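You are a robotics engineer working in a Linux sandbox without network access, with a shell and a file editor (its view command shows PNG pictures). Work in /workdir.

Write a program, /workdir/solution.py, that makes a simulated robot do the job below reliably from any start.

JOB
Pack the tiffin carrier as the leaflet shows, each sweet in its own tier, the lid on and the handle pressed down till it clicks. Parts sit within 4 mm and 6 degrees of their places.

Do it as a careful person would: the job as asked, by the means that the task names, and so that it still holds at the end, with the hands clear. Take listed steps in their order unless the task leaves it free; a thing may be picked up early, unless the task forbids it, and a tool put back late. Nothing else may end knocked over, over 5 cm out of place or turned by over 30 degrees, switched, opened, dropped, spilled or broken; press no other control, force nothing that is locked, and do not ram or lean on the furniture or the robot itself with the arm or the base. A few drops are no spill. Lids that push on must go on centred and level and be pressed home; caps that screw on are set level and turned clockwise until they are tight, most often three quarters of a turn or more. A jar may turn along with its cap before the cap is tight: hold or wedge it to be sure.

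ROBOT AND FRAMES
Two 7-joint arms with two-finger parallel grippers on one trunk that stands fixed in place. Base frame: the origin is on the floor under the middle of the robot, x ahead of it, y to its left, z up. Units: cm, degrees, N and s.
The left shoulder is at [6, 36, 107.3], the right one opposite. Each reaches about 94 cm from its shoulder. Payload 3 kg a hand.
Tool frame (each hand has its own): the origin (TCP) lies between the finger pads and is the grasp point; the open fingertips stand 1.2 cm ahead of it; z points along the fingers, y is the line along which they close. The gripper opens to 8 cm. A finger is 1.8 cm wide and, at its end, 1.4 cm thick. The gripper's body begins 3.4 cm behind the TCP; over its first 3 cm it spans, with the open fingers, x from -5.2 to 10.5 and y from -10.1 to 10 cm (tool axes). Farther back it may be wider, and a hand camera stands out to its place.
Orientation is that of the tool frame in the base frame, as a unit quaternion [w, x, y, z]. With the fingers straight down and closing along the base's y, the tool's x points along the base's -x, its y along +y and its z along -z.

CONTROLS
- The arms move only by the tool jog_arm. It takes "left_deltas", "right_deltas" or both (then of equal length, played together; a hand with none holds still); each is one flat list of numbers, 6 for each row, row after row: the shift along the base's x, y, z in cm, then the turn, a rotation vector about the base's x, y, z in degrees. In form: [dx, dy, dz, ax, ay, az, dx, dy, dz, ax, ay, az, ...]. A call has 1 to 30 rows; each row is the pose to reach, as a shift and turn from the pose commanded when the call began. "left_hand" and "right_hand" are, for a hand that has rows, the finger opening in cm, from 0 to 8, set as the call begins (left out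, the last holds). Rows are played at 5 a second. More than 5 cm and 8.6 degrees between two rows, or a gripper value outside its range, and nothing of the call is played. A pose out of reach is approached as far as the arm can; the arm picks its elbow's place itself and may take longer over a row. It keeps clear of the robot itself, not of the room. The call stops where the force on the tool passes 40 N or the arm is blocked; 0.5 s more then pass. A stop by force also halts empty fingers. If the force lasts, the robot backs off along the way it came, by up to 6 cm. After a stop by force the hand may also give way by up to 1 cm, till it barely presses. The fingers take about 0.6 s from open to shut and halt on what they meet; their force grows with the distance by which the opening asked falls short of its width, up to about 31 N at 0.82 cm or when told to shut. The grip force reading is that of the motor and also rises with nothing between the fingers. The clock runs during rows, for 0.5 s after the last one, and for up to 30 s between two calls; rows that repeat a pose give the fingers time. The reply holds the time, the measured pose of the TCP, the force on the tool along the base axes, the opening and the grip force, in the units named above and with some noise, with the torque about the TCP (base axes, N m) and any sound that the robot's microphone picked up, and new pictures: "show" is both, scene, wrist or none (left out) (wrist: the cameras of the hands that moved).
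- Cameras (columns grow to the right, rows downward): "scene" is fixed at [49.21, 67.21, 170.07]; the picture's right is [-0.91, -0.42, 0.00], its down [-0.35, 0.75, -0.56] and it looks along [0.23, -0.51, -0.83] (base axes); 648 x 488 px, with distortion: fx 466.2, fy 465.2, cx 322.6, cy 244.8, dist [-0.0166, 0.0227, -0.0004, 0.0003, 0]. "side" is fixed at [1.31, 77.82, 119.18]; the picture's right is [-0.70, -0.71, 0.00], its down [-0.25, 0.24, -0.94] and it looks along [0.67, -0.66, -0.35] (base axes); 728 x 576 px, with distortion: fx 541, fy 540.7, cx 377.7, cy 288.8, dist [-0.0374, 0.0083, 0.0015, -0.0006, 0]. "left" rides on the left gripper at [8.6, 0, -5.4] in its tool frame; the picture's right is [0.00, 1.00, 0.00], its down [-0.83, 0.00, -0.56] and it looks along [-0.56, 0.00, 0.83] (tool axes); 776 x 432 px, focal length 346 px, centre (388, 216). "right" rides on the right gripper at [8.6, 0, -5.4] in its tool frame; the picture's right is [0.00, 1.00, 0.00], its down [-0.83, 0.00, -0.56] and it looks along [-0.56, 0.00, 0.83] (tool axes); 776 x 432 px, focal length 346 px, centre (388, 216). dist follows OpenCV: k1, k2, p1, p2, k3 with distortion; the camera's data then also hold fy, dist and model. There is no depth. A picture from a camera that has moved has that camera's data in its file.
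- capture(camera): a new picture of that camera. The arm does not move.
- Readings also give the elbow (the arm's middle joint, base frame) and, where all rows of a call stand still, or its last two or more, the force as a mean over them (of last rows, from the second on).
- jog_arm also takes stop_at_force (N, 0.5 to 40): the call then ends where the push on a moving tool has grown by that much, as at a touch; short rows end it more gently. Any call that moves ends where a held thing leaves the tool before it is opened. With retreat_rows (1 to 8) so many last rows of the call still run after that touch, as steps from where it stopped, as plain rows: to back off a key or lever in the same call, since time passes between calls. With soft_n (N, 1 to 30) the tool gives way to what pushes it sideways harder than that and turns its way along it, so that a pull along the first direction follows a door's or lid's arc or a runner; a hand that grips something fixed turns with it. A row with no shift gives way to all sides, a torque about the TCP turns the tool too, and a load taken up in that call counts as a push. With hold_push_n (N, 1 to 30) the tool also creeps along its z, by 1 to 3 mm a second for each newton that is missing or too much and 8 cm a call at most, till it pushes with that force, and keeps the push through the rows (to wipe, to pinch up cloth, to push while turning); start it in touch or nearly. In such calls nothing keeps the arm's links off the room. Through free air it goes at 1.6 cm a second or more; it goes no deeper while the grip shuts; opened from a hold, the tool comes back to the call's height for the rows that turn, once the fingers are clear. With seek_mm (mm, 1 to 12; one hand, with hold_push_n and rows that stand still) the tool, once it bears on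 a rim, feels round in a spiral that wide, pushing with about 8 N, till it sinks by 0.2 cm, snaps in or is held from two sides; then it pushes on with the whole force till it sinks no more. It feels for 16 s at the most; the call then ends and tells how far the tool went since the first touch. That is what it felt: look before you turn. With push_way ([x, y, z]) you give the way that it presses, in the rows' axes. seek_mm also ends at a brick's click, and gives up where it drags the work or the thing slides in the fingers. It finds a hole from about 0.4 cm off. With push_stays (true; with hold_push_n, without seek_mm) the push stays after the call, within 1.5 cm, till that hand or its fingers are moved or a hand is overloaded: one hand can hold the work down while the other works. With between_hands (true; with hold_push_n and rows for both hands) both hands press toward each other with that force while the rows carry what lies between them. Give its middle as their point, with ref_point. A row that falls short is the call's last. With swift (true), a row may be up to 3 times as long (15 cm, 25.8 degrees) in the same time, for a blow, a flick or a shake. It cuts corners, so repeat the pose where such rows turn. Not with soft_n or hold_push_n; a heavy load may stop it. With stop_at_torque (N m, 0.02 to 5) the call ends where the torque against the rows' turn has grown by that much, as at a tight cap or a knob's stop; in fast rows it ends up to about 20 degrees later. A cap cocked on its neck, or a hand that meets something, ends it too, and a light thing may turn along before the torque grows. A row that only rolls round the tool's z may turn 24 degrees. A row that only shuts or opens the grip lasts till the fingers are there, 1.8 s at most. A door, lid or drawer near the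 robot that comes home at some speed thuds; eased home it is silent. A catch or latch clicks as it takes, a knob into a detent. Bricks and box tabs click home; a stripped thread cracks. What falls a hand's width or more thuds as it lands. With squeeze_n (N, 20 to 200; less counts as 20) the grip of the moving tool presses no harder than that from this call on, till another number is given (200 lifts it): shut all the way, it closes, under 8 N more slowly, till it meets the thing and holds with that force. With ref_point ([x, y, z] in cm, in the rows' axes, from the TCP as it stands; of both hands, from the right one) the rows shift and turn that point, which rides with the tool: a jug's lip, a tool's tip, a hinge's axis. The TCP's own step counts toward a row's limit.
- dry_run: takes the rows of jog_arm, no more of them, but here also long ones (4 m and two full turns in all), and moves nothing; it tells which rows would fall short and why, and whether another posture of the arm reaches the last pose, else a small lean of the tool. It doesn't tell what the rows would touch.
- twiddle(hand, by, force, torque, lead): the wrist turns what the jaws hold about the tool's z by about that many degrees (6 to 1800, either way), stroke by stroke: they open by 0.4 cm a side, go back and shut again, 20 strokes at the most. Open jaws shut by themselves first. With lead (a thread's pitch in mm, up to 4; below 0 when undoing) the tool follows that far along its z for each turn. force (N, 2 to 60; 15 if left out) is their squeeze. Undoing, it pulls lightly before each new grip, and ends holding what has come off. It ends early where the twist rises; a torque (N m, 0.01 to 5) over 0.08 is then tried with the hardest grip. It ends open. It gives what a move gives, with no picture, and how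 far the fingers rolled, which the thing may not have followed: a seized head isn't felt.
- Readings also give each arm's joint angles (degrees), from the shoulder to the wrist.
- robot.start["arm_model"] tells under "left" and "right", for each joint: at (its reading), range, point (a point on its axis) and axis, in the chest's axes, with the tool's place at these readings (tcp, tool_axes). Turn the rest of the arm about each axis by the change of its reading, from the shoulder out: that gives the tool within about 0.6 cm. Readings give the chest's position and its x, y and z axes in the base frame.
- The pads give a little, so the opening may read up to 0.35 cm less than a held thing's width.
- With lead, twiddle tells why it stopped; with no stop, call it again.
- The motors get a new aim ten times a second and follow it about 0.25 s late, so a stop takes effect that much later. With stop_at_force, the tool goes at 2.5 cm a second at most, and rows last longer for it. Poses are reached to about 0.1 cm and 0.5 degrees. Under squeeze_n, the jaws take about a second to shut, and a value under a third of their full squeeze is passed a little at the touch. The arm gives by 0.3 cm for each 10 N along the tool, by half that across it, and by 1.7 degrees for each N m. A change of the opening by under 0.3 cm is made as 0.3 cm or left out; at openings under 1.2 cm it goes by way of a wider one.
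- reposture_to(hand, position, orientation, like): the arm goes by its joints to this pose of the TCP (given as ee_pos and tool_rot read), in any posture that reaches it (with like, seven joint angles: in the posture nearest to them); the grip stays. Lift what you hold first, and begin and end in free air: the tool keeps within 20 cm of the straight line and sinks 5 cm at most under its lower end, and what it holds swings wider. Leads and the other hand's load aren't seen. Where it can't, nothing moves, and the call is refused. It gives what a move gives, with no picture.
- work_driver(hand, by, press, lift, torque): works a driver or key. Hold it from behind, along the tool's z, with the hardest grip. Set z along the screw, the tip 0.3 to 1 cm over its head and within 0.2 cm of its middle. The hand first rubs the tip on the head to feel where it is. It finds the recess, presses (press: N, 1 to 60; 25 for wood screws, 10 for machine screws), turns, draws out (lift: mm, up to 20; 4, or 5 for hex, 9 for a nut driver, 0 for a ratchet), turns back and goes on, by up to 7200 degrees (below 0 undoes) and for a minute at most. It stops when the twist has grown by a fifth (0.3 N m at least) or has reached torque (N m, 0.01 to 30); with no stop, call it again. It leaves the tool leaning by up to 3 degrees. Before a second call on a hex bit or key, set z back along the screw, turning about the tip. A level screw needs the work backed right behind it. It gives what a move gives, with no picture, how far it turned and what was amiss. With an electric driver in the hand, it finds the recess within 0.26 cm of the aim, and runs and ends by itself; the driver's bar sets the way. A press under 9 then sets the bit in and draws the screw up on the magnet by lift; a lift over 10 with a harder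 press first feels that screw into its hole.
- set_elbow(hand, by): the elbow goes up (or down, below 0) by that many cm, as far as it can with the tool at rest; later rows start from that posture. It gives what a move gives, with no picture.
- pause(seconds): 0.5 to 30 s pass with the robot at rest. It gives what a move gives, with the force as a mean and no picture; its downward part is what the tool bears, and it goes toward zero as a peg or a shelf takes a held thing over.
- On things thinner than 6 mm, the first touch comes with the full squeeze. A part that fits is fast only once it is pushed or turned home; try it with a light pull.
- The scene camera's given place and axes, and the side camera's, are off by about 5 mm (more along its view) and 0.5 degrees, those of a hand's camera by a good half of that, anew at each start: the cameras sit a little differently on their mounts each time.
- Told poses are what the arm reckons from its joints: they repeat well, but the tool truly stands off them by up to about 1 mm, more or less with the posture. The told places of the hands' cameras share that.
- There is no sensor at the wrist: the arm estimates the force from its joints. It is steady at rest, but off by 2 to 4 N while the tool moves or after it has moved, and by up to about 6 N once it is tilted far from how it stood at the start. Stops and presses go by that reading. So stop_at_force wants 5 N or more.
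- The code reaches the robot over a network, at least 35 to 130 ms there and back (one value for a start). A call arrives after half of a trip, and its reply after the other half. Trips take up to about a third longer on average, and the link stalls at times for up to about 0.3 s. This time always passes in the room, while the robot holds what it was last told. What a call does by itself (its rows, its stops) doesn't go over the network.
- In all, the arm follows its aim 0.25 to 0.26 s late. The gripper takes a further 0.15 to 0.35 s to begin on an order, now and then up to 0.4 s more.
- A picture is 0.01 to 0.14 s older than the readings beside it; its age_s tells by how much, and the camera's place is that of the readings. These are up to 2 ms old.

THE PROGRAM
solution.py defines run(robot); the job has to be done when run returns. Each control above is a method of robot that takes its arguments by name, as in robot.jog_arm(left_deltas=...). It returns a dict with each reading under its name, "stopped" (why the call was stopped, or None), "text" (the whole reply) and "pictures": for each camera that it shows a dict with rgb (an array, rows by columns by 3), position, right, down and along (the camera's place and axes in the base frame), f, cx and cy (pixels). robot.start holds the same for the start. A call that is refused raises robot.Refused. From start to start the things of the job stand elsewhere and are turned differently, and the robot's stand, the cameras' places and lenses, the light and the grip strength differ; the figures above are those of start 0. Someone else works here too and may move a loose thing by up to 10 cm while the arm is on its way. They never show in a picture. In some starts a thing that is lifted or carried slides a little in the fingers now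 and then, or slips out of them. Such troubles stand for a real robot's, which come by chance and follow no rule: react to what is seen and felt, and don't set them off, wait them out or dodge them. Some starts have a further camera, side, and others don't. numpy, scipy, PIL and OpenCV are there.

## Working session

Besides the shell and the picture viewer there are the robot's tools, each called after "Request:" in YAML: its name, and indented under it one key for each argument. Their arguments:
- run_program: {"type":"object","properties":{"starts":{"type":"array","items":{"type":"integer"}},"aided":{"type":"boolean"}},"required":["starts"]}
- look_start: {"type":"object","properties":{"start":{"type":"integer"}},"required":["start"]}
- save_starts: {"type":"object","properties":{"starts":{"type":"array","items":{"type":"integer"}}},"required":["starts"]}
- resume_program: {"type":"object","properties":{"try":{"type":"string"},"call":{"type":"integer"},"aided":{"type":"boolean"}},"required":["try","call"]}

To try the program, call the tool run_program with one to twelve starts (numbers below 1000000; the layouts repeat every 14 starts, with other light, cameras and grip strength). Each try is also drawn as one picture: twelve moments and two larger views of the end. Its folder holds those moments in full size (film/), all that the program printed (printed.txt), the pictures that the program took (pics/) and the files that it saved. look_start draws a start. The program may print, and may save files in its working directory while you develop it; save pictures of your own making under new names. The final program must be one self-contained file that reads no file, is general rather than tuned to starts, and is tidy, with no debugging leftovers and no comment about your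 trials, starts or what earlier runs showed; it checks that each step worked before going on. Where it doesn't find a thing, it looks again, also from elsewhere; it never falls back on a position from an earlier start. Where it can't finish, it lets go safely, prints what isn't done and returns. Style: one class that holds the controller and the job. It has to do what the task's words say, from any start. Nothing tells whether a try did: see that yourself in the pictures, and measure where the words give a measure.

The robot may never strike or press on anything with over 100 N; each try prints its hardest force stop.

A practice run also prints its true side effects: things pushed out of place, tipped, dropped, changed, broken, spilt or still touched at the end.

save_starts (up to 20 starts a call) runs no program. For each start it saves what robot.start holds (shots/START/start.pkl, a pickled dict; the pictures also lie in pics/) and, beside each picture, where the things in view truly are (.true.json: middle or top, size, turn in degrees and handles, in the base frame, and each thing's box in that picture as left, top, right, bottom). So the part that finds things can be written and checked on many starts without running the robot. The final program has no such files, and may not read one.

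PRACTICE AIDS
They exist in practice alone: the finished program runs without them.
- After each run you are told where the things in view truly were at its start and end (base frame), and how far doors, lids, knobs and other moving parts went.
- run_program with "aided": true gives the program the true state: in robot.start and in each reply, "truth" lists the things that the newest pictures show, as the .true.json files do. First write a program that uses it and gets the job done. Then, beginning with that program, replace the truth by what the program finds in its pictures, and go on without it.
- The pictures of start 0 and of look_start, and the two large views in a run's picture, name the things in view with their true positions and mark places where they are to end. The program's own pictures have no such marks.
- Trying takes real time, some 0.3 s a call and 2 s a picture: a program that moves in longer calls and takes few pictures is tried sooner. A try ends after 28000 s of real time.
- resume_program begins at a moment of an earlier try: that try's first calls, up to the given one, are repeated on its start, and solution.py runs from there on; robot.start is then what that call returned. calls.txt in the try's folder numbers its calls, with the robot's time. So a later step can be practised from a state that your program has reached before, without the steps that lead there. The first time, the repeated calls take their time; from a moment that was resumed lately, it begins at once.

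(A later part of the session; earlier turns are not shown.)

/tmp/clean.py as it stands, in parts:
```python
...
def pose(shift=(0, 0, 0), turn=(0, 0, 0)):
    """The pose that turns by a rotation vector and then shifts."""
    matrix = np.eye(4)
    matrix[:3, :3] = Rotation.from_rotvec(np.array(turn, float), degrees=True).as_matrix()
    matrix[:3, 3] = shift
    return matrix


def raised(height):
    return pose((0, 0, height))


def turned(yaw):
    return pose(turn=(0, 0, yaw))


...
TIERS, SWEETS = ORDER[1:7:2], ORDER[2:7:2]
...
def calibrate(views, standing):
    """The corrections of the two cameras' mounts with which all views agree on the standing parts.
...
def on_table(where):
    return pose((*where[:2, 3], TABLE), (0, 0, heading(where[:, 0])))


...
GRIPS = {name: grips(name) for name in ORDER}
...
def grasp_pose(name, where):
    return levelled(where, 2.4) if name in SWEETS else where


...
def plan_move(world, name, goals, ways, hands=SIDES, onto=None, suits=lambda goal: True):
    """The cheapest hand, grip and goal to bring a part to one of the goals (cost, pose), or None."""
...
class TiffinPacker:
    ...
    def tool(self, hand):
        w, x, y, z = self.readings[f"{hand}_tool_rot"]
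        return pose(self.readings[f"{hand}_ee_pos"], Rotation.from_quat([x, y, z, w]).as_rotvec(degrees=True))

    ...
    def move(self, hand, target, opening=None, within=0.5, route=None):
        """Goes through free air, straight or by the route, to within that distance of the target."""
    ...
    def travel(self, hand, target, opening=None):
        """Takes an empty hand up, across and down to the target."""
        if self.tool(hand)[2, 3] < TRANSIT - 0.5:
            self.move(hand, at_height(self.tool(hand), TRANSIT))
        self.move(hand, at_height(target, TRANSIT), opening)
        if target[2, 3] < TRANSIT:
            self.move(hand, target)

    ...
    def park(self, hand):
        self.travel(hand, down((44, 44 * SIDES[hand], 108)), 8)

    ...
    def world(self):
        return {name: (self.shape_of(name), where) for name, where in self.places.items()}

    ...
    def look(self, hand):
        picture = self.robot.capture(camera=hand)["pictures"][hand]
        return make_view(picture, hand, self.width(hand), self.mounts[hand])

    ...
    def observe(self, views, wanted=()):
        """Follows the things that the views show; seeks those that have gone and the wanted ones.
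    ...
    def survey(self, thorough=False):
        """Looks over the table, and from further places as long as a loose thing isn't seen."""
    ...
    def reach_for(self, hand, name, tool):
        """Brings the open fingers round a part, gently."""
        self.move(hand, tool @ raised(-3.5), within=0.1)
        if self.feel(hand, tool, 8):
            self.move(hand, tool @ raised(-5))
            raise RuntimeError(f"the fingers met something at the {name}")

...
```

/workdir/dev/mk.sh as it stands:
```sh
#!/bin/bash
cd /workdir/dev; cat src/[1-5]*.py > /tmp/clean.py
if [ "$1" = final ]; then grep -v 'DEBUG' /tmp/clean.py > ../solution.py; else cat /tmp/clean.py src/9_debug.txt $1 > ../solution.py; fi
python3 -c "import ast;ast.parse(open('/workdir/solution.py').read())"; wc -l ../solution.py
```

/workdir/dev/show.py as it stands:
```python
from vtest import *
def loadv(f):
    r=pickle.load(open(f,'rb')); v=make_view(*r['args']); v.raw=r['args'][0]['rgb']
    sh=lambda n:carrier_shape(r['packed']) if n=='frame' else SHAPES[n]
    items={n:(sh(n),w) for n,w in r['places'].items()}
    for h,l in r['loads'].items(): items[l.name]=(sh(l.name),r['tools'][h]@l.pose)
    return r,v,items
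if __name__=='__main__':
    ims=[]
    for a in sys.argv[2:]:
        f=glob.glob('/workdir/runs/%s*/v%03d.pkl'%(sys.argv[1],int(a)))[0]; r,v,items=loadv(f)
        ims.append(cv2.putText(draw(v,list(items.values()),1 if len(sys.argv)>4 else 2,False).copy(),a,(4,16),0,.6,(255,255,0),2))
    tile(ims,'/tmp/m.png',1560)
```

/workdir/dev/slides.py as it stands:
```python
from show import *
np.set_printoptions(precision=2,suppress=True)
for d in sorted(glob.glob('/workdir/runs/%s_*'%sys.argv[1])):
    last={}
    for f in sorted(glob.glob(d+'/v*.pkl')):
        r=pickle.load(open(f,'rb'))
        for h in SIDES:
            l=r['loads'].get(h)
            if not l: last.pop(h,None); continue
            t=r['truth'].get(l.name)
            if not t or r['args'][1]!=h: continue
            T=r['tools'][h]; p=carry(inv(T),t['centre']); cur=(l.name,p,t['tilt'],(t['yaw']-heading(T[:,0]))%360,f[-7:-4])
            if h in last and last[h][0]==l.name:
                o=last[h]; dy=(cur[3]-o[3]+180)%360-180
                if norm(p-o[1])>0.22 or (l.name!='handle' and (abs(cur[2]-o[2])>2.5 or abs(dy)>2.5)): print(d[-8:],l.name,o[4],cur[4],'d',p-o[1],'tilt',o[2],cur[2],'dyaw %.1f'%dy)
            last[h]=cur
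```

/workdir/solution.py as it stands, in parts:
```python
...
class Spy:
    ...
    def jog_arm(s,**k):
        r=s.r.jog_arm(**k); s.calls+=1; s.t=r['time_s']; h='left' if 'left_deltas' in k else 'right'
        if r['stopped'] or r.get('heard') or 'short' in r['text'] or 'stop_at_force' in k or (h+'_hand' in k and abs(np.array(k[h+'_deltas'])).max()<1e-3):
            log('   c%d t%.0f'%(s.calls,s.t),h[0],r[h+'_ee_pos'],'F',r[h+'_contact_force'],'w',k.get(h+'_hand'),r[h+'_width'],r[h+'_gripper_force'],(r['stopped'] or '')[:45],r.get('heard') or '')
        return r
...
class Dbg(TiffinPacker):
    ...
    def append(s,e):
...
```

```bash
cd /workdir/runs && for a in "11 c252" "11 c282" "12 c106" "13 c164" "13 c184" "4 c106" "11 c413" "11 c444"; do set -- $a; echo "== $a"; grep -B7 -A1 "TROUBLE $2" 017_start$1/log.txt | cut -c1-150 | sed -e 's/ F \[[^]]*\]//'; done; cd ../dev; python3 slides.py 017 | cut -c1-120
```

```text
== 11 c252
   c245 t346 l [77.02, 1.67, 74.82] w 5.2 5.17 0.0  
   c246 t347 l [77.02, 1.67, 74.82] w 4.85 4.86 0.0  
   c247 t349 l [77.02, 1.66, 74.84] w 4.5 4.52 1.7  
  load c249 coconut custard sup 0.62/0.62 n47 d [-0.01 -0.   -0.08] [0.  0.7 0. ] err[0.   0.06 0.02] yaw0.0 tilt0.3/0
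   c250 t353 l [69.01, 27.01, 77.09] w None 4.45 0.0 stopped in row 12 (left hand): the held thing 
  load c251 coconut custard sup 0.26/0.26 n47 d [-0.   -0.   -0.75] [ 0.  -0.2 -0. ] err[-2.59  4.8   3.07] yaw0.0 tilt0.4/0
   c252 t354 l [69.02, 27.06, 77.07] w 5.4 5.37 0.1  
TROUBLE c252 the coconut custard slipped out of the fingers
PICK c257 coconut custard left cost 0.9 lean 0 yaw 232.5 slant 0 from [71.54 21.91 72.21] to [65.38 68.93 82.52]
== 11 c282
  obs c274 coconut custard err[ 0.02 -0.03  0.04] yaw0.0 tilt0.6/0  
   c276 t390 l [79.78, 27.63, 74.88] w None 6.56 0.0  
   c277 t392 l [79.79, 27.61, 74.86] w 5.2 5.17 0.1  
   c278 t393 l [79.75, 27.67, 74.87] w 4.85 4.79 2.7  
   c279 t394 l [79.77, 27.62, 74.87] w 4.5 4.28 4.5  
  load c281 coconut custard sup 0.27/0.27 n48 d [ 0.   -0.   -0.06] [-0.  -0.1  0. ] err[ 0.1  -2.15  2.55] yaw0.0 tilt0.5/0
   c282 t397 l [79.78, 27.65, 77.34] w 5.4 5.37 0.1  
TROUBLE c282 the coconut custard slipped out of the fingers
PICK c287 coconut custard left cost 0.9 lean 0 yaw 232.5 slant 0 from [79.49 29.38 72.29] to [65.42 68.98 82.52]
== 12 c106
   c97 t172 l [57.88, -13.06, 74.87] w 5.2 5.21 0.0  
   c98 t174 l [57.88, -13.06, 74.87] w 4.85 4.82 0.4  
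   c99 t176 l [57.89, -12.95, 74.9] w 4.5 4.55 0.6  
  load c101 palm cake sup 0.52/0.52 n46 d [-0.   -0.01  0.09] [ 0.2  0.5 -0. ] err[-0.13 -0.1   2.43] yaw0.0 tilt0.3/0
  conveyed c101-103 7s
  load c105 palm cake sup 0.33/0.33 n46 d [-0.   -0.   -0.76] [-0. -0.  0.] err[ 7.17 40.64 20.82] yaw0.0 tilt0.2/0
   c106 t186 l [65.18, 27.74, 94.98] w 5.4 5.38 0.1  
TROUBLE c106 the palm cake slipped out of the fingers
PICK c111 palm cake left cost 1.4 lean 0 yaw 337.5 slant 0 from [ 58.04 -12.9   71.71] to [65.1  27.73 72.92]
== 13 c164
   c156 t233 l [64.4, 0.78, 74.93] w 5.2 5.19 0.1  
   c157 t234 l [64.41, 0.79, 74.93] w 4.85 4.68 1.2  
   c158 t236 l [64.4, 0.79, 74.93] w 4.5 4.52 0.0 stopped in row 1 (left hand): the held thing  
  load c160 cotton cake sup 0.86/0.86 n29 d [-0.    0.    0.16] [ 0.1 -0.1  0. ] err[-0.15 -0.2  -0.07] yaw0.0 tilt2.6/0
  conveyed c160-161 4s
  load c163 cotton cake sup 0.25/0.25 n32 d [0.01 0.   0.9 ] [-0.   0.2  0. ] err[14.07 11.16 19.09] yaw0.0 tilt1.9/0
   c164 t243 l [78.62, 12.19, 95.03] w 5.4 5.42 0.0  
TROUBLE c164 the cotton cake slipped out of the fingers
PICK c169 cotton cake left cost 0.9 lean 0 yaw 247.5 slant 0 from [64.3   1.02 72.11] to [78.64 12.16 77.72]
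== 13 c184
  obs c175 cotton cake err[ 0.   -0.05  0.27] yaw0.0 tilt1.7/0  
   c178 t263 l [64.54, 0.99, 75.13] w None 6.59 0.0  
   c179 t264 l [64.54, 0.98, 75.13] w 5.2 5.19 0.1  
   c180 t265 l [64.55, 0.98, 75.13] w 4.85 4.8 0.9  
   c181 t266 l [64.55, 0.97, 75.18] w 4.5 3.86 12.5 stopped in row 1 (left hand): the held thing  
  load c183 cotton cake sup 0.38/0.38 n24 d [-0.01  0.   -0.66] [-0.   0.2  0. ] err[-0.06  0.06  3.46] yaw0.0 tilt1.5/0
   c184 t269 l [64.56, 0.97, 77.65] w 5.4 5.38 0.0  
TROUBLE c184 the cotton cake slipped out of the fingers
PICK c189 cotton cake left cost 0.9 lean 0 yaw 247.5 slant 0 from [64.42  1.25 72.05] to [78.75 12.28 77.72]
== 4 c106
  obs c98 palm cake err[-0.13  0.12 -0.17] yaw0.0 tilt1.0/0  
   c100 t151 r [74.66, -32.08, 74.73] w None 6.6 0.1  
   c101 t152 r [74.66, -32.08, 74.73] w 5.2 5.21 0.0  
   c102 t153 r [74.66, -32.08, 74.73] w 4.85 4.8 1.1  
   c103 t154 r [74.68, -32.07, 74.74] w 4.5 3.81 11.0 stopped in row 1 (right hand): the held thing 
  load c105 palm cake sup 0.21/0.21 n48 d [ 0.   -0.    0.05] [ 0.1  0.4 -0. ] err[-0.01  0.09  2.28] yaw0.0 tilt0.7/0
   c106 t156 r [74.71, -32.11, 77.23] w 5.4 5.42 0.0  
TROUBLE c106 the palm cake slipped out of the fingers
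PICK c111 palm cake right cost 1.2 lean 0 yaw 67.5 slant 0 from [ 74.7  -32.22  71.89] to [63.02 16.06 72.92]
== 11 c413
PICK c400 handle right cost 3.3 lean 10 yaw -90 slant 0 from [ 73.52 -29.59  73.77] to [ 73. -12.  80.]
  obs c404 handle err[-0.06 -0.04 -0.09] yaw-0.4 tilt98.1/98  
  obs c406 handle err[-0.04 -0.05 -0.13] yaw-0.6 tilt98.2/98  
   c409 t544 r [77.36, -35.04, 74.12] w None 4.01 0.0  
   c410 t545 r [77.36, -35.04, 74.13] w 0.0 1.29 40.2  
  load c412 handle sup 0.20/0.56 n113 d [0.34 0.31 1.49] [3.1 6.1 3.6] err[-0.13  0.27  0.24] yaw-2.6 tilt104.1/98
   c413 t547 r [77.37, -34.99, 77.24] w None 0.0 30.9 stopped in row 1 (right hand): the held thing 
TROUBLE c413 the handle slipped out of the fingers
PICK c418 handle right cost 3.3 lean 10 yaw -90 slant 0 from [ 73.19 -29.89  73.76] to [ 73. -12.  80.]
== 11 c444
  conveyed c429-430 4s
  load c431 handle sup 0.87/0.88 n60 d [0.08 0.04 0.02] [-0.1  0.2  0.1] err[-0.06  0.06 -0.19] yaw-0.0 tilt41.2/41
  load c435 handle sup 0.88/0.87 n60 d [-0.01  0.02 -0.02] [ 0.1  0.  -0. ] err[-0.04 -0.01 -0.16] yaw-0.1 tilt41.3/41
   c437 t582 l [73.04, -7.62, 84.94] w None 4.49 0.1  
   c438 t584 l [73.05, -7.63, 84.96] w 0.0 1.67 39.6  
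   c439 t585 r [79.67, -11.74, 81.21] w 4.0 4.01 0.0  
   c444 t600 l [79.3, 49.43, 82.19] w None 0.0 28.4 stopped in row 7 (left hand): the held thing  
TROUBLE c444 the handle slipped out of the fingers
PICK c449 handle left cost 0.2 lean 0 yaw 180 slant 0 from [80.95 43.19 72.08] to [65.45 68.95 87.8 ]
_start10 palm cake 066 070 d [ 0.05  0.08 -0.22] tilt 0 0 dyaw 0.2
_start10 palm cake 070 076 d [-0.08 -0.05  0.24] tilt 0 0 dyaw -0.4
_start10 blue tier 189 193 d [-0.04  0.01  0.14] tilt 9 0 dyaw -0.1
_start11 green tier 051 055 d [ 0.06 -0.08 -0.03] tilt 9 0 dyaw 0.6
_start11 coconut custard 249 251 d [-4.83 -2.47  2.28] tilt 0 0 dyaw 1.5
_start11 lid 380 383 d [-0.01  0.    0.14] tilt 0 0 dyaw -4.1
_start12 green tier 040 045 d [ 0.05  0.1  -0.07] tilt 9 0 dyaw 0.1
_start12 palm cake 101 105 d [-34.85 -22.46  17.54] tilt 0 0 dyaw -60.1
_start12 lid 337 340 d [ 0.04 -0.02  0.27] tilt 0 1 dyaw -2.0
_start13 cotton cake 160 163 d [-12.63 -13.15  20.  ] tilt 0 0 dyaw -18.6
_start13 blue tier 254 257 d [ 0.01  0.03 -0.03] tilt 9 0 dyaw 0.5
7_start3 handle 353 357 d [ 0.13 -0.25 -0.  ] tilt 0 4 dyaw 0.5
7_start4 blue tier 230 234 d [ 0.05  0.03 -0.03] tilt 9 0 dyaw 0.6
7_start7 cotton cake 179 183 d [-0.   -0.02  0.79] tilt 0 1 dyaw -0.9
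7_start7 cotton cake 183 187 d [-2.85 -0.97  5.8 ] tilt 1 0 dyaw 7.5
7_start9 palm cake 083 087 d [ 0.21 -0.03  0.1 ] tilt 0 0 dyaw -0.1
```

```bash
cd /workdir/dev && cat > x_grip.txt <<'EOF'


PROCS={'A':((5.2,4.85,4.5),0),'B':((5.2,4.85,4.5),0.02),'C':((5.05,4.7,4.35),0.02),'D':((4.35,),0.02),'E':((5.05,4.7,4.35),0),'F':((5.1,4.35),0.02)}
def run(robot):
    global DEBUG
    DEBUG=job=Dbg(Spy(robot))
    views=job.survey(thorough=True); job.mounts=calibrate(views,[t for n,t in job.world().items() if n not in SWEETS]); job.survey()
    keys='ABC' if job.places['frame'][1,3]>15 else 'DEF'
    rnd=np.random.default_rng(0)
    for name,key in zip(SWEETS,keys):
        W=job.world(); plan=plan_move(W,name,[(0,on_table(W[name][1])@turned(y)) for y in range(0,360,15)],[g for g in GRIPS[name] if not g.lean])
        h=plan.hand; job.park('left' if h=='right' else 'right')
        g=lambda: grasp_pose(name,job.places[name])@plan.grip.pose@raised(0.4)
        job.travel(h,g()@raised(-6),6.6); job.observe([job.look(h)]); T=g(); job.reach_for(h,name,T)
        steps,eps=PROCS[key]; out=[]
        f=lambda r:'%.2f/%.1f%s'%(r[h+'_width'],r[h+'_gripper_force'],'*' if r.get('stopped') else '')
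        for k in range(12):
            job.move(h,T@pose((0,0.25*(-1)**k,0),(0,0,7*k)),within=0.2); row=[]
            for i,w in enumerate(steps):
                r=robot.jog_arm(**{h+'_deltas':[0,0,eps*(-1)**i,0,0,0],h+'_hand':w}); row.append(f(r))
            row=row[-2:]+['|']+[f(robot.pause(seconds=0.5)) for _ in range(3)]
            job.readings=robot.jog_arm(**{h+'_deltas':[0]*6,h+'_hand':6.6}); out.append(' '.join(row))
        print(key,name,steps,eps); print('\n'.join(out))
        job.move(h,job.tool(h)@raised(-6))
EOF
./mk.sh x_grip.txt
```

```text
1383 ../solution.py
```

Request:
run_program:
  starts: [7,4]
  aided: true

```text
start 7: the program ran to its end; ended at 383 s after 330 calls; force stops 0; side effects: pinto sweet white broken; picture: runs/018_start7/film.png
truly, at the start (base frame, cm): tiffin frame middle [83.4, 18.8, 80.7], turned -110.0 degrees; green tiffin tier middle [85.2, 37.1, 74.6], turned 20.0 degrees; palm cake middle [63.1, 5.2, 73.6], turned -22.0 degrees; yellow tiffin tier middle [66.2, 29.1, 74.6], turned -68.0 degrees; cotton cake middle [71.6, 13.2, 73.6], turned 92.0 degrees; blue tiffin tier middle [87.0, -2.4, 74.6], turned -89.0 degrees; coconut custard middle [65.2, -10.0, 74.4], turned -42.0 degrees; tiffin lid middle [70.0, 55.9, 73.8], turned 119.0 degrees; tiffin handle middle [90.1, -20.8, 73.3], turned 1.0 degrees; sweets board middle [68.7, -12.4, 72.4], turned -79.0 degrees
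truly, at the end (base frame, cm): tiffin frame middle [83.3, 17.7, 80.7], turned -99.0 degrees; green tiffin tier middle [85.2, 37.1, 74.6], turned 20.0 degrees; palm cake middle [63.3, 5.3, 73.6], turned -27.0 degrees; yellow tiffin tier middle [66.2, 29.1, 74.6], turned -68.0 degrees; cotton cake middle [71.5, 13.2, 73.6], turned 90.0 degrees; blue tiffin tier middle [87.0, -2.4, 74.6], turned -89.0 degrees; coconut custard middle [65.4, -9.9, 74.4], turned -39.0 degrees; tiffin lid middle [70.0, 55.9, 73.8], turned 119.0 degrees; tiffin handle middle [90.1, -20.8, 73.3], turned 1.0 degrees; sweets board middle [68.7, -12.4, 72.4], turned -79.0 degrees
A palm cake (5.2, 4.85, 4.5) 0
4.83/0.6 4.43/3.6* | 4.41/3.1 4.43/3.6 4.43/3.2
4.85/1.4 3.97/15.1* | 4.51/4.2 4.47/0.5 4.54/2.8
4.87/0.9 3.97/15.0* | 4.58/2.7 4.58/3.2 4.58/3.0
4.70/1.4 4.51/3.3 | 4.51/3.1 4.51/3.5 4.51/3.3
4.83/1.1 4.56/2.1* | 4.56/2.3 4.56/1.6 4.56/2.1
4.89/1.0 3.93/14.9* | 4.56/2.1 4.56/2.1 4.56/2.5
4.89/1.2 4.41/4.8* | 4.41/4.5 4.41/3.9 4.41/4.2
4.85/0.3* 4.45/3.9* | 4.47/4.5 4.47/3.9 4.47/4.7
4.68/1.8 3.95/14.5* | 4.54/4.2 4.47/0.1 4.56/2.5
4.85/0.1 4.58/4.2* | 4.56/3.6 4.56/4.0 4.56/3.9
4.16/8.5 4.49/2.8* | 4.49/2.9 4.49/3.6 4.49/3.2
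4.83/0.9* 3.97/15.6* | 4.54/4.6 4.49/0.0 4.58/2.6
B cotton cake (5.2, 4.85, 4.5) 0.02
4.16/9.7 4.45/3.8* | 4.45/3.5 4.45/3.0 4.45/3.6
4.85/0.1 4.43/2.6* | 4.43/2.5 4.43/3.0 4.43/3.4
4.87/1.2 4.41/4.0* | 4.41/4.2 4.41/3.7 4.41/4.2
4.83/0.7* 3.97/14.7* | 4.56/3.4 4.56/2.4 4.56/3.0
4.16/9.1 4.47/0.6* | 4.54/2.8 4.54/2.8 4.54/3.2
4.85/0.3 4.43/3.1* | 4.43/2.7 4.43/3.3 4.43/3.0
4.85/0.9 4.45/3.3* | 4.45/3.4 4.45/2.7 4.45/3.3
4.68/1.8 4.49/3.1* | 4.49/3.2 4.49/3.6 4.49/4.1
4.68/1.6 4.49/3.2* | 4.49/3.4 4.49/3.5 4.49/4.1
4.89/0.0 4.51/0.1* | 4.54/2.1 4.54/1.2 4.54/2.7
4.87/0.6 3.95/15.4* | 4.56/2.3 4.54/2.4 4.54/2.7
4.87/1.4 4.49/0.2* | 4.58/2.6 4.58/2.7 4.58/2.7
C coconut custard (5.05, 4.7, 4.35) 0.02
4.70/1.4* 4.33/4.4 | 4.33/4.3 4.33/4.2 4.33/3.9
4.64/1.5* 4.37/3.4 | 4.37/3.9 4.37/3.9 4.37/3.9
4.70/1.9* 4.33/3.6* | 4.33/3.4 4.33/3.4 4.33/3.5
4.62/1.7* 4.33/3.1* | 4.33/3.4 4.33/4.0 4.33/3.8
4.66/1.1* 3.78/13.3* | 4.41/1.7 4.33/1.6 4.37/1.4
4.68/0.7 3.74/12.0* | 4.39/1.3 4.39/0.8 4.39/1.4
4.68/0.2 4.26/1.3* | 4.24/1.8 4.24/1.2 4.24/1.6
4.66/0.0 4.28/2.3* | 4.28/2.3 4.28/2.1 4.28/2.2
4.68/0.9 3.86/1.6* | 4.37/2.3 4.37/1.3 4.37/1.8
4.68/1.1 4.26/1.8* | 4.26/2.5 4.26/2.9 4.26/2.7
4.68/0.3 3.74/12.1* | 4.37/1.6 4.37/1.0 4.37/1.0
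4.66/0.2 4.33/1.2* | 4.33/1.9 4.33/2.2 4.33/1.2

start 4: the program ran to its end; ended at 334 s after 296 calls; force stops 0; side effects: pinto sweet yellow broken; pinto sweet pink broken; pinto sweet white broken; picture: runs/018_start4/film.png
truly, at the start (base frame, cm): tiffin frame middle [83.0, 14.7, 80.7], turned 151.0 degrees; green tiffin tier middle [87.6, 38.8, 74.6], turned 74.0 degrees; palm cake middle [74.7, -31.9, 73.6], turned 152.0 degrees; yellow tiffin tier middle [65.8, 34.5, 74.6], turned 4.0 degrees; cotton cake middle [59.9, -9.9, 74.4], turned 47.0 degrees; blue tiffin tier middle [86.7, -7.3, 74.6], turned 105.0 degrees; coconut custard middle [74.9, -22.6, 73.6], turned 96.0 degrees; tiffin lid middle [70.8, 52.0, 73.8], turned -179.0 degrees; tiffin handle middle [71.8, -3.6, 73.3], turned 87.0 degrees; sweets board middle [61.5, -2.7, 72.4], turned -91.0 degrees
truly, at the end (base frame, cm): tiffin frame middle [83.0, 14.7, 80.7], turned 151.0 degrees; green tiffin tier middle [87.6, 38.8, 74.6], turned 74.0 degrees; palm cake middle [74.6, -31.9, 73.6], turned 150.0 degrees; yellow tiffin tier middle [65.8, 34.5, 74.6], turned 4.0 degrees; cotton cake middle [59.8, -10.1, 74.4], turned 45.0 degrees; blue tiffin tier middle [86.7, -7.3, 74.6], turned 105.0 degrees; coconut custard middle [74.8, -22.6, 73.6], turned 94.0 degrees; tiffin lid middle [70.8, 52.0, 73.8], turned -179.0 degrees; tiffin handle middle [71.8, -3.6, 73.3], turned 87.0 degrees; sweets board middle [61.5, -2.7, 72.4], turned -91.0 degrees; snake plant middle [113.0, -33.0, 97.0], turned -90.0 degrees
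D palm cake (4.35,) 0.02
4.19/5.4* | 4.53/2.6 4.46/0.0 4.28/3.6
4.22/4.1* | 4.19/4.1 4.19/3.8 4.19/3.5
4.37/3.0 | 4.37/3.6 4.37/3.0 4.37/2.4
3.69/12.0* | 4.28/5.8 4.37/1.2 4.37/1.6
4.25/1.4* | 4.25/1.5 4.25/1.4 4.25/1.7
4.22/2.1* | 4.22/1.8 4.22/1.8 4.22/1.9
4.34/1.5* | 4.34/1.2 4.34/1.4 4.34/1.5
4.37/0.9 | 4.37/1.9 4.37/1.6 4.37/1.2
4.19/2.5* | 4.19/2.5 4.19/2.6 4.22/2.8
4.37/2.6* | 4.37/2.0 4.37/2.7 4.34/1.5
4.28/2.6* | 4.28/2.3 4.28/2.9 4.28/2.6
4.37/0.3* | 4.28/5.7 4.37/1.2 4.34/1.3
E cotton cake (5.05, 4.7, 4.35) 0
4.68/1.5* 3.66/12.0* | 4.40/1.1 3.75/2.8 4.43/2.1
4.74/0.1 4.37/1.8 | 4.37/1.9 4.37/1.6 4.37/1.7
4.68/0.1 4.31/1.4* | 4.31/1.4 4.31/1.4 4.31/0.6
4.71/0.1 4.25/1.9* | 4.25/1.7 4.25/1.9 4.25/1.8
4.74/0.0 4.37/2.2 | 4.40/1.5 4.37/1.8 4.37/2.0
4.68/0.0 4.28/2.5* | 4.28/2.1 4.28/1.8 4.28/1.4
4.68/0.6 4.25/3.0* | 4.25/2.5 4.25/2.2 4.25/2.4
4.53/1.7 4.40/3.5* | 4.37/2.3 4.37/2.1 4.37/2.4
4.71/1.9* 3.72/14.2* | 4.43/1.2 4.37/0.1 4.34/1.6
4.65/0.1 4.19/1.6* | 4.22/2.6 4.19/1.7 4.22/2.3
4.71/0.1 4.34/1.2* | 4.34/1.6 4.34/1.4 4.34/1.5
4.74/0.0 4.37/1.8 | 4.37/1.5 4.37/1.2 4.37/1.7
F coconut custard (5.1, 4.35) 0.02
5.08/0.0 4.25/4.2* | 4.25/4.1 4.25/4.6 4.25/4.1
5.05/0.1 4.25/4.9* | 4.25/5.3 4.25/5.2 4.25/5.4
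5.05/0.0 4.22/5.9* | 4.22/6.6 4.22/6.1 4.22/6.9
5.12/0.1 4.40/3.4 | 4.40/4.1 4.40/3.7 4.40/4.2
5.12/0.1 4.40/3.2 | 4.40/3.4 4.40/3.7 4.40/2.9
5.08/0.0 3.75/15.9* | 4.37/9.9 4.37/1.1 4.37/1.4
5.05/0.0 4.28/2.8* | 4.28/2.1 4.28/2.3 4.28/2.5
5.08/0.0 3.69/13.7* | 4.40/11.0 4.37/1.4 4.37/1.1
5.08/0.2 4.25/2.2* | 4.25/1.9 4.25/1.8 4.25/2.1
5.15/0.0 4.37/1.9 | 4.37/1.3 4.37/1.7 4.37/1.7
5.08/0.1 3.69/13.1* | 4.34/2.3 4.34/1.3 4.34/1.3
5.15/0.1 4.40/2.2 | 4.40/1.7 4.40/1.9 4.40/1.6
```

```bash
cd /workdir/dev
cat > x_grip.txt <<'EOF'


SQ=dict(squeeze_n=20)
PROCS={'G':((5.1,4.5),SQ,1),'H':((4.5,),SQ,1),'I':((4.5,),{},1),'J':((5.2,4.8,4.63),{},1),'K':None,'L':((5.2,4.85,4.5),SQ,1),'M':((5.3,4.95,4.6),{},1),'N':((5.0,4.5),dict(stop_at_force=20),3),'O':((5.2,4.85,4.5),{},5)}
def run(robot):
    global DEBUG
    DEBUG=job=Dbg(Spy(robot))
    views=job.survey(thorough=True); job.mounts=calibrate(views,[t for n,t in job.world().items() if n not in SWEETS]); job.survey()
    y=job.places['frame'][1,3]
    keys='GHI' if y>17.5 else 'JLK' if y>13 else 'MNO'
    for name,key in zip(SWEETS,keys):
        W=job.world(); plan=plan_move(W,name,[(0,on_table(W[name][1])@turned(y)) for y in range(0,360,15)],[g for g in GRIPS[name] if not g.lean])
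        h=plan.hand; job.park('left' if h=='right' else 'right')
        g=lambda: grasp_pose(name,job.places[name])@plan.grip.pose@raised(0.4)
        job.travel(h,g()@raised(-6),6.6); job.observe([job.look(h)]); T=g(); job.reach_for(h,name,T)
        out=[]
        f=lambda r:'%.2f/%.1f%s'%(r[h+'_width'],r[h+'_gripper_force'],'*' if r.get('stopped') else '')
        for k in range(16 if PROCS[key] else 3):
            job.move(h,T@pose((0,0.15*(-1)**k,0),(0,0,5*k)),within=0.2); row=[]
            if PROCS[key]:
                steps,opt,n=PROCS[key]
                for i,w in enumerate(steps):
                    r=robot.jog_arm(**{h+'_deltas':[0]*6*n,h+'_hand':w},**opt); row.append(f(r))
            else:
                r=robot.twiddle(hand=h,by=-6 if k<2 else -60,force=3,lead=-1); row.append(f(r)); print(r['text'][:300].replace('\n',' '))
            row=row[-2:]+['>']+[f(robot.pause(seconds=1.0))]
            job.readings=robot.jog_arm(**{h+'_deltas':[0]*6,h+'_hand':6.6},squeeze_n=200); out.append(' '.join(row))
        print(key,name,h,PROCS[key]); print(' | '.join(out))
        job.move(h,job.tool(h)@raised(-6))
EOF
./mk.sh x_grip.txt
```

```text
1388 ../solution.py
```

Request:
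run_program:
  starts: [7,4,13]
  aided: true

```text
start 7: the program ran to its end; ended at 320 s after 252 calls; force stops 0; side effects: none; picture: runs/019_start7/film.png
truly, at the start (base frame, cm): tiffin frame middle [83.4, 18.8, 80.7], turned -110.0 degrees; green tiffin tier middle [85.2, 37.1, 74.6], turned 20.0 degrees; palm cake middle [63.1, 5.2, 73.6], turned -22.0 degrees; yellow tiffin tier middle [66.2, 29.1, 74.6], turned -68.0 degrees; cotton cake middle [71.6, 13.2, 73.6], turned 92.0 degrees; blue tiffin tier middle [87.0, -2.4, 74.6], turned -89.0 degrees; coconut custard middle [65.2, -10.0, 74.4], turned -42.0 degrees; tiffin lid middle [70.0, 55.9, 73.8], turned 119.0 degrees; tiffin handle middle [90.1, -20.8, 73.3], turned 1.0 degrees; sweets board middle [68.7, -12.4, 72.4], turned -79.0 degrees
truly, at the end (base frame, cm): tiffin frame middle [83.1, 17.4, 80.7], turned -98.0 degrees; green tiffin tier middle [85.2, 37.1, 74.6], turned 20.0 degrees; palm cake middle [63.2, 5.3, 73.6], turned -23.0 degrees; yellow tiffin tier middle [66.2, 29.1, 74.6], turned -68.0 degrees; cotton cake middle [71.6, 13.2, 73.6], turned 82.0 degrees; blue tiffin tier middle [87.0, -2.4, 74.6], turned -89.0 degrees; coconut custard middle [65.3, -10.0, 74.4], turned -43.0 degrees; tiffin lid middle [70.0, 55.9, 73.8], turned 119.0 degrees; tiffin handle middle [90.1, -20.8, 73.3], turned 1.0 degrees; sweets board middle [68.7, -12.4, 72.4], turned -79.0 degrees
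G palm cake left ((5.1, 4.5), {'squeeze_n': 20}, 1)
5.08/0.1 4.58/3.7 > 4.58/2.9 | 5.10/0.1 4.60/2.7 > 4.58/2.5 | 5.08/0.1 4.56/2.3 > 4.56/2.2 | 5.08/0.1 4.54/2.5 > 4.54/2.2 | 5.06/0.1 4.56/3.3 > 4.54/2.5 | 5.06/0.1 4.56/3.3 > 4.56/2.6 | 5.06/0.0 4.58/3.0 > 4.56/3.4 | 5.08/0.0 4.58/2.6 > 4.58/3.1 | 5.10/0.2 4.58/2.8 > 4.58/2.3 | 5.06/0.1 4.54/2.6 > 4.54/2.2 | 5.14/0.1 4.51/3.9 > 4.49/3.5 | 5.08/0.0 4.58/2.4 > 4.58/2.8 | 5.08/0.0 4.58/2.8 > 4.58/3.6 | 5.06/0.0 4.56/2.6 > 4.56/3.0 | 5.06/0.0 4.54/2.3 > 4.54/2.7 | 5.04/0.0 4.51/2.1 > 4.51/2.0
H cotton cake left ((4.5,), {'squeeze_n': 20}, 1)
4.41/3.9* > 4.41/4.2 | 4.43/3.1* > 4.41/3.0 | 4.43/3.1* > 4.43/3.4 | 4.49/0.0* > 4.56/2.1 | 4.41/4.6* > 4.41/4.4 | 3.97/14.3* > 4.56/2.2 | 3.97/14.7* > 4.54/2.9 | 4.41/3.7* > 4.41/3.9 | 4.43/3.0* > 4.43/2.7 | 4.47/2.7* > 4.47/2.2 | 4.58/2.1 > 4.56/2.3 | 4.41/4.1* > 4.41/4.1 | 3.97/14.8* > 4.49/3.8 | 4.41/3.9* > 4.41/3.7 | 3.93/13.5* > 4.35/27.2 | 4.51/3.4* > 4.47/2.3
I coconut custard left ((4.5,), {}, 1)
4.58/2.6 > 4.56/2.0 | 4.56/2.9 > 4.54/2.3 | 4.43/13.7 > 4.51/1.6 | 3.97/1.6* > 4.58/4.1 | 4.51/1.9 > 4.51/2.1 | 4.45/1.9* > 4.43/1.3 | 3.86/11.8* > 4.49/0.6 | 4.56/1.4 > 4.58/2.4 | 4.54/1.5 > 4.51/1.4 | 3.82/10.8* > 4.49/1.9 | 4.51/0.9 > 4.51/1.1 | 4.45/1.5* > 4.45/1.4 | 4.51/2.2 > 4.51/2.3 | 4.41/2.3* > 4.41/2.5 | 4.45/3.6 > 4.43/2.1 | 4.43/2.1* > 4.43/2.2

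start 4: the program ran to its end; ended at 343 s after 245 calls; force stops 0; side effects: pinto sweet white broken; picture: runs/019_start4/film.png
truly, at the start (base frame, cm): tiffin frame middle [83.0, 14.7, 80.7], turned 151.0 degrees; green tiffin tier middle [87.6, 38.8, 74.6], turned 74.0 degrees; palm cake middle [74.7, -31.9, 73.6], turned 152.0 degrees; yellow tiffin tier middle [65.8, 34.5, 74.6], turned 4.0 degrees; cotton cake middle [59.9, -9.9, 74.4], turned 47.0 degrees; blue tiffin tier middle [86.7, -7.3, 74.6], turned 105.0 degrees; coconut custard middle [74.9, -22.6, 73.6], turned 96.0 degrees; tiffin lid middle [70.8, 52.0, 73.8], turned -179.0 degrees; tiffin handle middle [71.8, -3.6, 73.3], turned 87.0 degrees; sweets board middle [61.5, -2.7, 72.4], turned -91.0 degrees
truly, at the end (base frame, cm): tiffin frame middle [83.0, 14.7, 80.7], turned 151.0 degrees; green tiffin tier middle [87.6, 38.8, 74.6], turned 74.0 degrees; palm cake middle [74.6, -31.9, 73.6], turned 149.0 degrees; yellow tiffin tier middle [65.8, 34.5, 74.6], turned 4.0 degrees; cotton cake middle [59.9, -10.1, 74.4], turned 42.0 degrees; blue tiffin tier middle [86.7, -7.3, 74.6], turned 105.0 degrees; coconut custard middle [74.7, -22.8, 73.6], turned 168.0 degrees; tiffin lid middle [70.8, 52.0, 73.8], turned -179.0 degrees; tiffin handle middle [71.8, -3.6, 73.3], turned 87.0 degrees; sweets board middle [61.5, -2.7, 72.4], turned -91.0 degrees; snake plant middle [113.0, -33.0, 97.0], turned -90.0 degrees
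J palm cake right ((5.2, 4.8, 4.63), {}, 1)
4.84/1.7 4.56/1.4* > 4.56/1.3 | 4.77/0.8 4.53/1.8 > 4.53/2.1 | 4.62/1.8 4.59/1.3 > 4.59/1.2 | 4.65/1.5* 4.65/1.4 > 4.65/1.3 | 4.68/1.4 4.68/1.0 > 4.68/1.2 | 4.80/0.9* 4.53/1.8 > 4.53/2.3 | 4.68/1.8* 4.65/1.0 > 4.65/1.6 | 4.80/1.6 4.56/2.7 > 4.59/3.6 | 4.80/1.1 4.56/1.9 > 4.56/1.8 | 4.77/1.2* 4.40/3.1 > 4.56/2.3 | 4.80/0.9 4.53/1.4 > 4.53/1.2 | 4.84/0.6 4.56/0.8* > 4.56/1.3 | 4.80/1.2 4.53/1.8 > 4.53/1.6 | 4.80/0.0 4.56/2.4 > 4.56/2.3 | 4.77/0.0 4.77/0.1 > 4.77/0.0 | 4.80/0.8 4.53/1.3 > 4.50/1.8
L cotton cake right ((5.2, 4.85, 4.5), {'squeeze_n': 20}, 1)
4.84/0.8 4.19/4.9* > 3.78/9.8 | 4.87/0.0 4.50/0.8 > 4.50/2.0 | 4.80/0.0 4.34/1.2 > 4.34/0.9 | 4.84/0.0 4.46/0.9* > 4.46/1.0 | 4.87/0.1 4.50/0.9* > 4.50/0.8 | 4.80/0.0 4.43/1.3* > 4.43/1.5 | 4.84/0.0 4.40/1.9* > 4.40/1.2 | 4.84/0.1 3.78/11.8* > 4.53/1.2 | 4.84/0.2 4.37/1.1* > 4.37/1.4 | 4.87/0.2 4.50/0.8* > 4.50/1.4 | 4.80/0.2 4.43/1.4* > 4.43/1.9 | 4.87/0.1 4.50/0.9* > 4.50/1.4 | 4.80/0.0 4.46/1.0* > 4.46/1.8 | 4.87/0.0 4.50/1.5* > 4.50/1.5 | 4.84/0.0 4.40/1.8* > 4.40/1.9 | 4.84/0.7 4.46/1.4* > 4.46/2.1
time_s: 317.4 left_ee_pos: [43.97, 43.99, 107.99] left_tool_rot: [-0.002, -0.002, 1.0, -0.001] left_contact_force: [-0.7, -1.2, 1.0] left_mean force: [-0.92, -1.27, 0.93] left_moment: [0.14, -0.11, 0.06] left_width: 8.0 left_gripper_force: 0.1 left_joint angles: [-10.4, -28.5, -1.4, 145.8, -0.7, 62.
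time_s: 327.4 left_ee_pos: [43.97, 43.99, 107.99] left_tool_rot: [-0.002, -0.002, 1.0, -0.001] left_contact_force: [-0.8, -1.5, 1.0] left_mean force: [-0.69, -1.42, 0.92] left_moment: [0.2, -0.15, 0.08] left_width: 8.0 left_gripper_force: 0.0 left_joint angles: [-10.4, -28.5, -1.4, 145.8, -0.7, 62.9
time_s: 338.8 left_ee_pos: [43.97, 44.0, 107.99] left_tool_rot: [-0.002, -0.002, 1.0, -0.001] left_contact_force: [0.2, -2.0, 1.0] left_mean force: [-0.1, -1.96, 0.9] left_moment: [0.2, -0.07, 0.04] left_width: 8.0 left_gripper_force: 0.1 left_joint angles: [-10.4, -28.5, -1.4, 145.8, -0.7, 62.9, -1
K coconut custard right None
4.99/0.1 > 4.99/0.0 | 4.80/0.0 > 4.80/0.1 | 4.80/0.0 > 4.80/0.0

start 13: the program ran to its end; ended at 423 s after 314 calls; force stops 0; side effects: none; picture: runs/019_start13/film.png
truly, at the start (base frame, cm): tiffin frame middle [78.6, 12.2, 80.7], turned 47.0 degrees; green tiffin tier middle [82.8, 31.8, 74.6], turned -144.0 degrees; palm cake middle [58.3, -25.1, 74.0], turned 174.0 degrees; yellow tiffin tier middle [64.1, 32.8, 74.6], turned -112.0 degrees; cotton cake middle [64.4, 0.7, 73.6], turned 74.0 degrees; blue tiffin tier middle [77.7, -11.4, 74.6], turned -108.0 degrees; coconut custard middle [62.3, 11.5, 73.6], turned -7.0 degrees; tiffin lid middle [83.5, 54.7, 73.8], turned -96.0 degrees; tiffin handle middle [91.1, -30.9, 73.3], turned 140.0 degrees; sweets board middle [64.5, -15.0, 72.4], turned -90.0 degrees
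truly, at the end (base frame, cm): tiffin frame middle [78.6, 12.2, 80.7], turned 47.0 degrees; green tiffin tier middle [82.8, 31.8, 74.6], turned -144.0 degrees; palm cake middle [58.1, -25.0, 73.6], turned 147.0 degrees; yellow tiffin tier middle [64.1, 32.8, 74.6], turned -112.0 degrees; cotton cake middle [64.5, 0.6, 73.6], turned 77.0 degrees; blue tiffin tier middle [77.7, -11.4, 74.6], turned -108.0 degrees; coconut custard middle [62.2, 11.5, 73.6], turned -8.0 degrees; tiffin lid middle [83.5, 54.7, 73.8], turned -96.0 degrees; tiffin handle middle [91.1, -30.9, 73.3], turned 140.0 degrees; sweets board middle [64.7, -15.0, 72.4], turned -89.0 degrees; leaflet middle [107.8, 11.3, 85.3], turned -86.0 degrees
M palm cake right ((5.3, 4.95, 4.6), {}, 1)
4.99/0.1 4.64/0.8 > 4.64/1.3 | 4.91/0.1 5.54/3.0* > 4.64/1.8 | 4.91/0.2 5.62/0.6* > 4.64/1.1 | 4.95/0.2 4.60/2.3 > 4.60/2.7 | 4.91/0.6 4.60/2.8* > 4.60/2.3 | 4.76/1.1 4.60/1.6 > 4.60/1.9 | 4.91/0.5 4.60/1.6* > 4.60/1.7 | 4.99/0.1 4.60/1.2 > 4.60/1.7 | 4.91/0.1 4.37/2.5* > 4.60/0.1 | 4.99/0.0 4.64/1.3 > 4.64/1.3 | 4.95/0.0 4.49/2.7* > 4.49/2.2 | 4.99/0.1 4.60/1.5 > 4.60/1.2 | 4.91/0.5 4.56/1.4* > 4.56/2.3 | 4.99/0.1 4.64/1.8 > 4.64/1.9 | 4.95/0.1 4.60/2.9 > 4.60/2.3 | 4.91/0.9 4.60/2.6 > 4.60/2.2
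N cotton cake right ((5.0, 4.5), {'stop_at_force': 20}, 3)
4.99/0.1 4.56/2.2 > 4.56/3.0 | 5.03/0.0 4.49/1.2* > 4.49/1.9 | 4.99/0.3 4.56/2.3 > 4.56/1.8 | 4.95/0.7 4.52/2.0 > 4.52/2.1 | 5.03/0.1 3.94/14.3* > 4.52/1.8 | 5.03/0.0 3.94/13.1* > 4.52/2.5 | 5.03/0.1 3.86/12.3* > 4.06/17.4 | 4.95/0.1 4.52/2.0 > 4.52/1.9 | 5.03/0.1 4.52/3.1 > 4.52/2.3 | 5.03/0.0 3.94/13.8* > 4.52/2.1 | 5.03/0.1 4.56/2.6* > 4.56/1.9 | 4.95/0.0 4.52/2.2 > 4.52/2.3 | 5.03/0.1 5.50/0.1* > 4.52/1.6 | 5.03/0.0 4.52/2.6* > 4.52/1.4 | 5.03/0.0 4.52/2.1* > 4.52/2.0 | 5.03/0.0 4.33/4.8* > 4.33/4.2
O coconut custard right ((5.2, 4.85, 4.5), {}, 5)
4.88/0.9* 4.52/2.3 > 4.52/2.7 | 4.88/0.9 4.56/2.7 > 4.56/2.4 | 4.88/0.8 4.52/1.3 > 4.52/2.2 | 4.84/1.2 4.52/2.6 > 4.52/2.2 | 4.88/1.4 4.52/3.1 > 4.52/2.6 | 4.88/0.8 4.52/3.0 > 4.52/2.9 | 4.88/1.0 4.56/2.9 > 4.56/2.9 | 4.88/1.0 4.56/2.5 > 4.56/2.9 | 4.88/0.9 4.56/1.6 > 4.56/1.8 | 4.84/0.4 4.52/1.6* > 4.52/1.9 | 4.84/0.4 4.52/2.9* > 4.52/2.6 | 4.84/1.6* 4.52/2.6 > 4.52/2.8 | 4.88/1.2* 4.56/2.7 > 4.52/2.5 | 4.88/0.8 4.56/2.6 > 4.56/3.0 | 4.88/1.2 4.56/2.6 > 4.56/2.1 | 4.88/0.1 4.56/3.0 > 4.52/3.1
```

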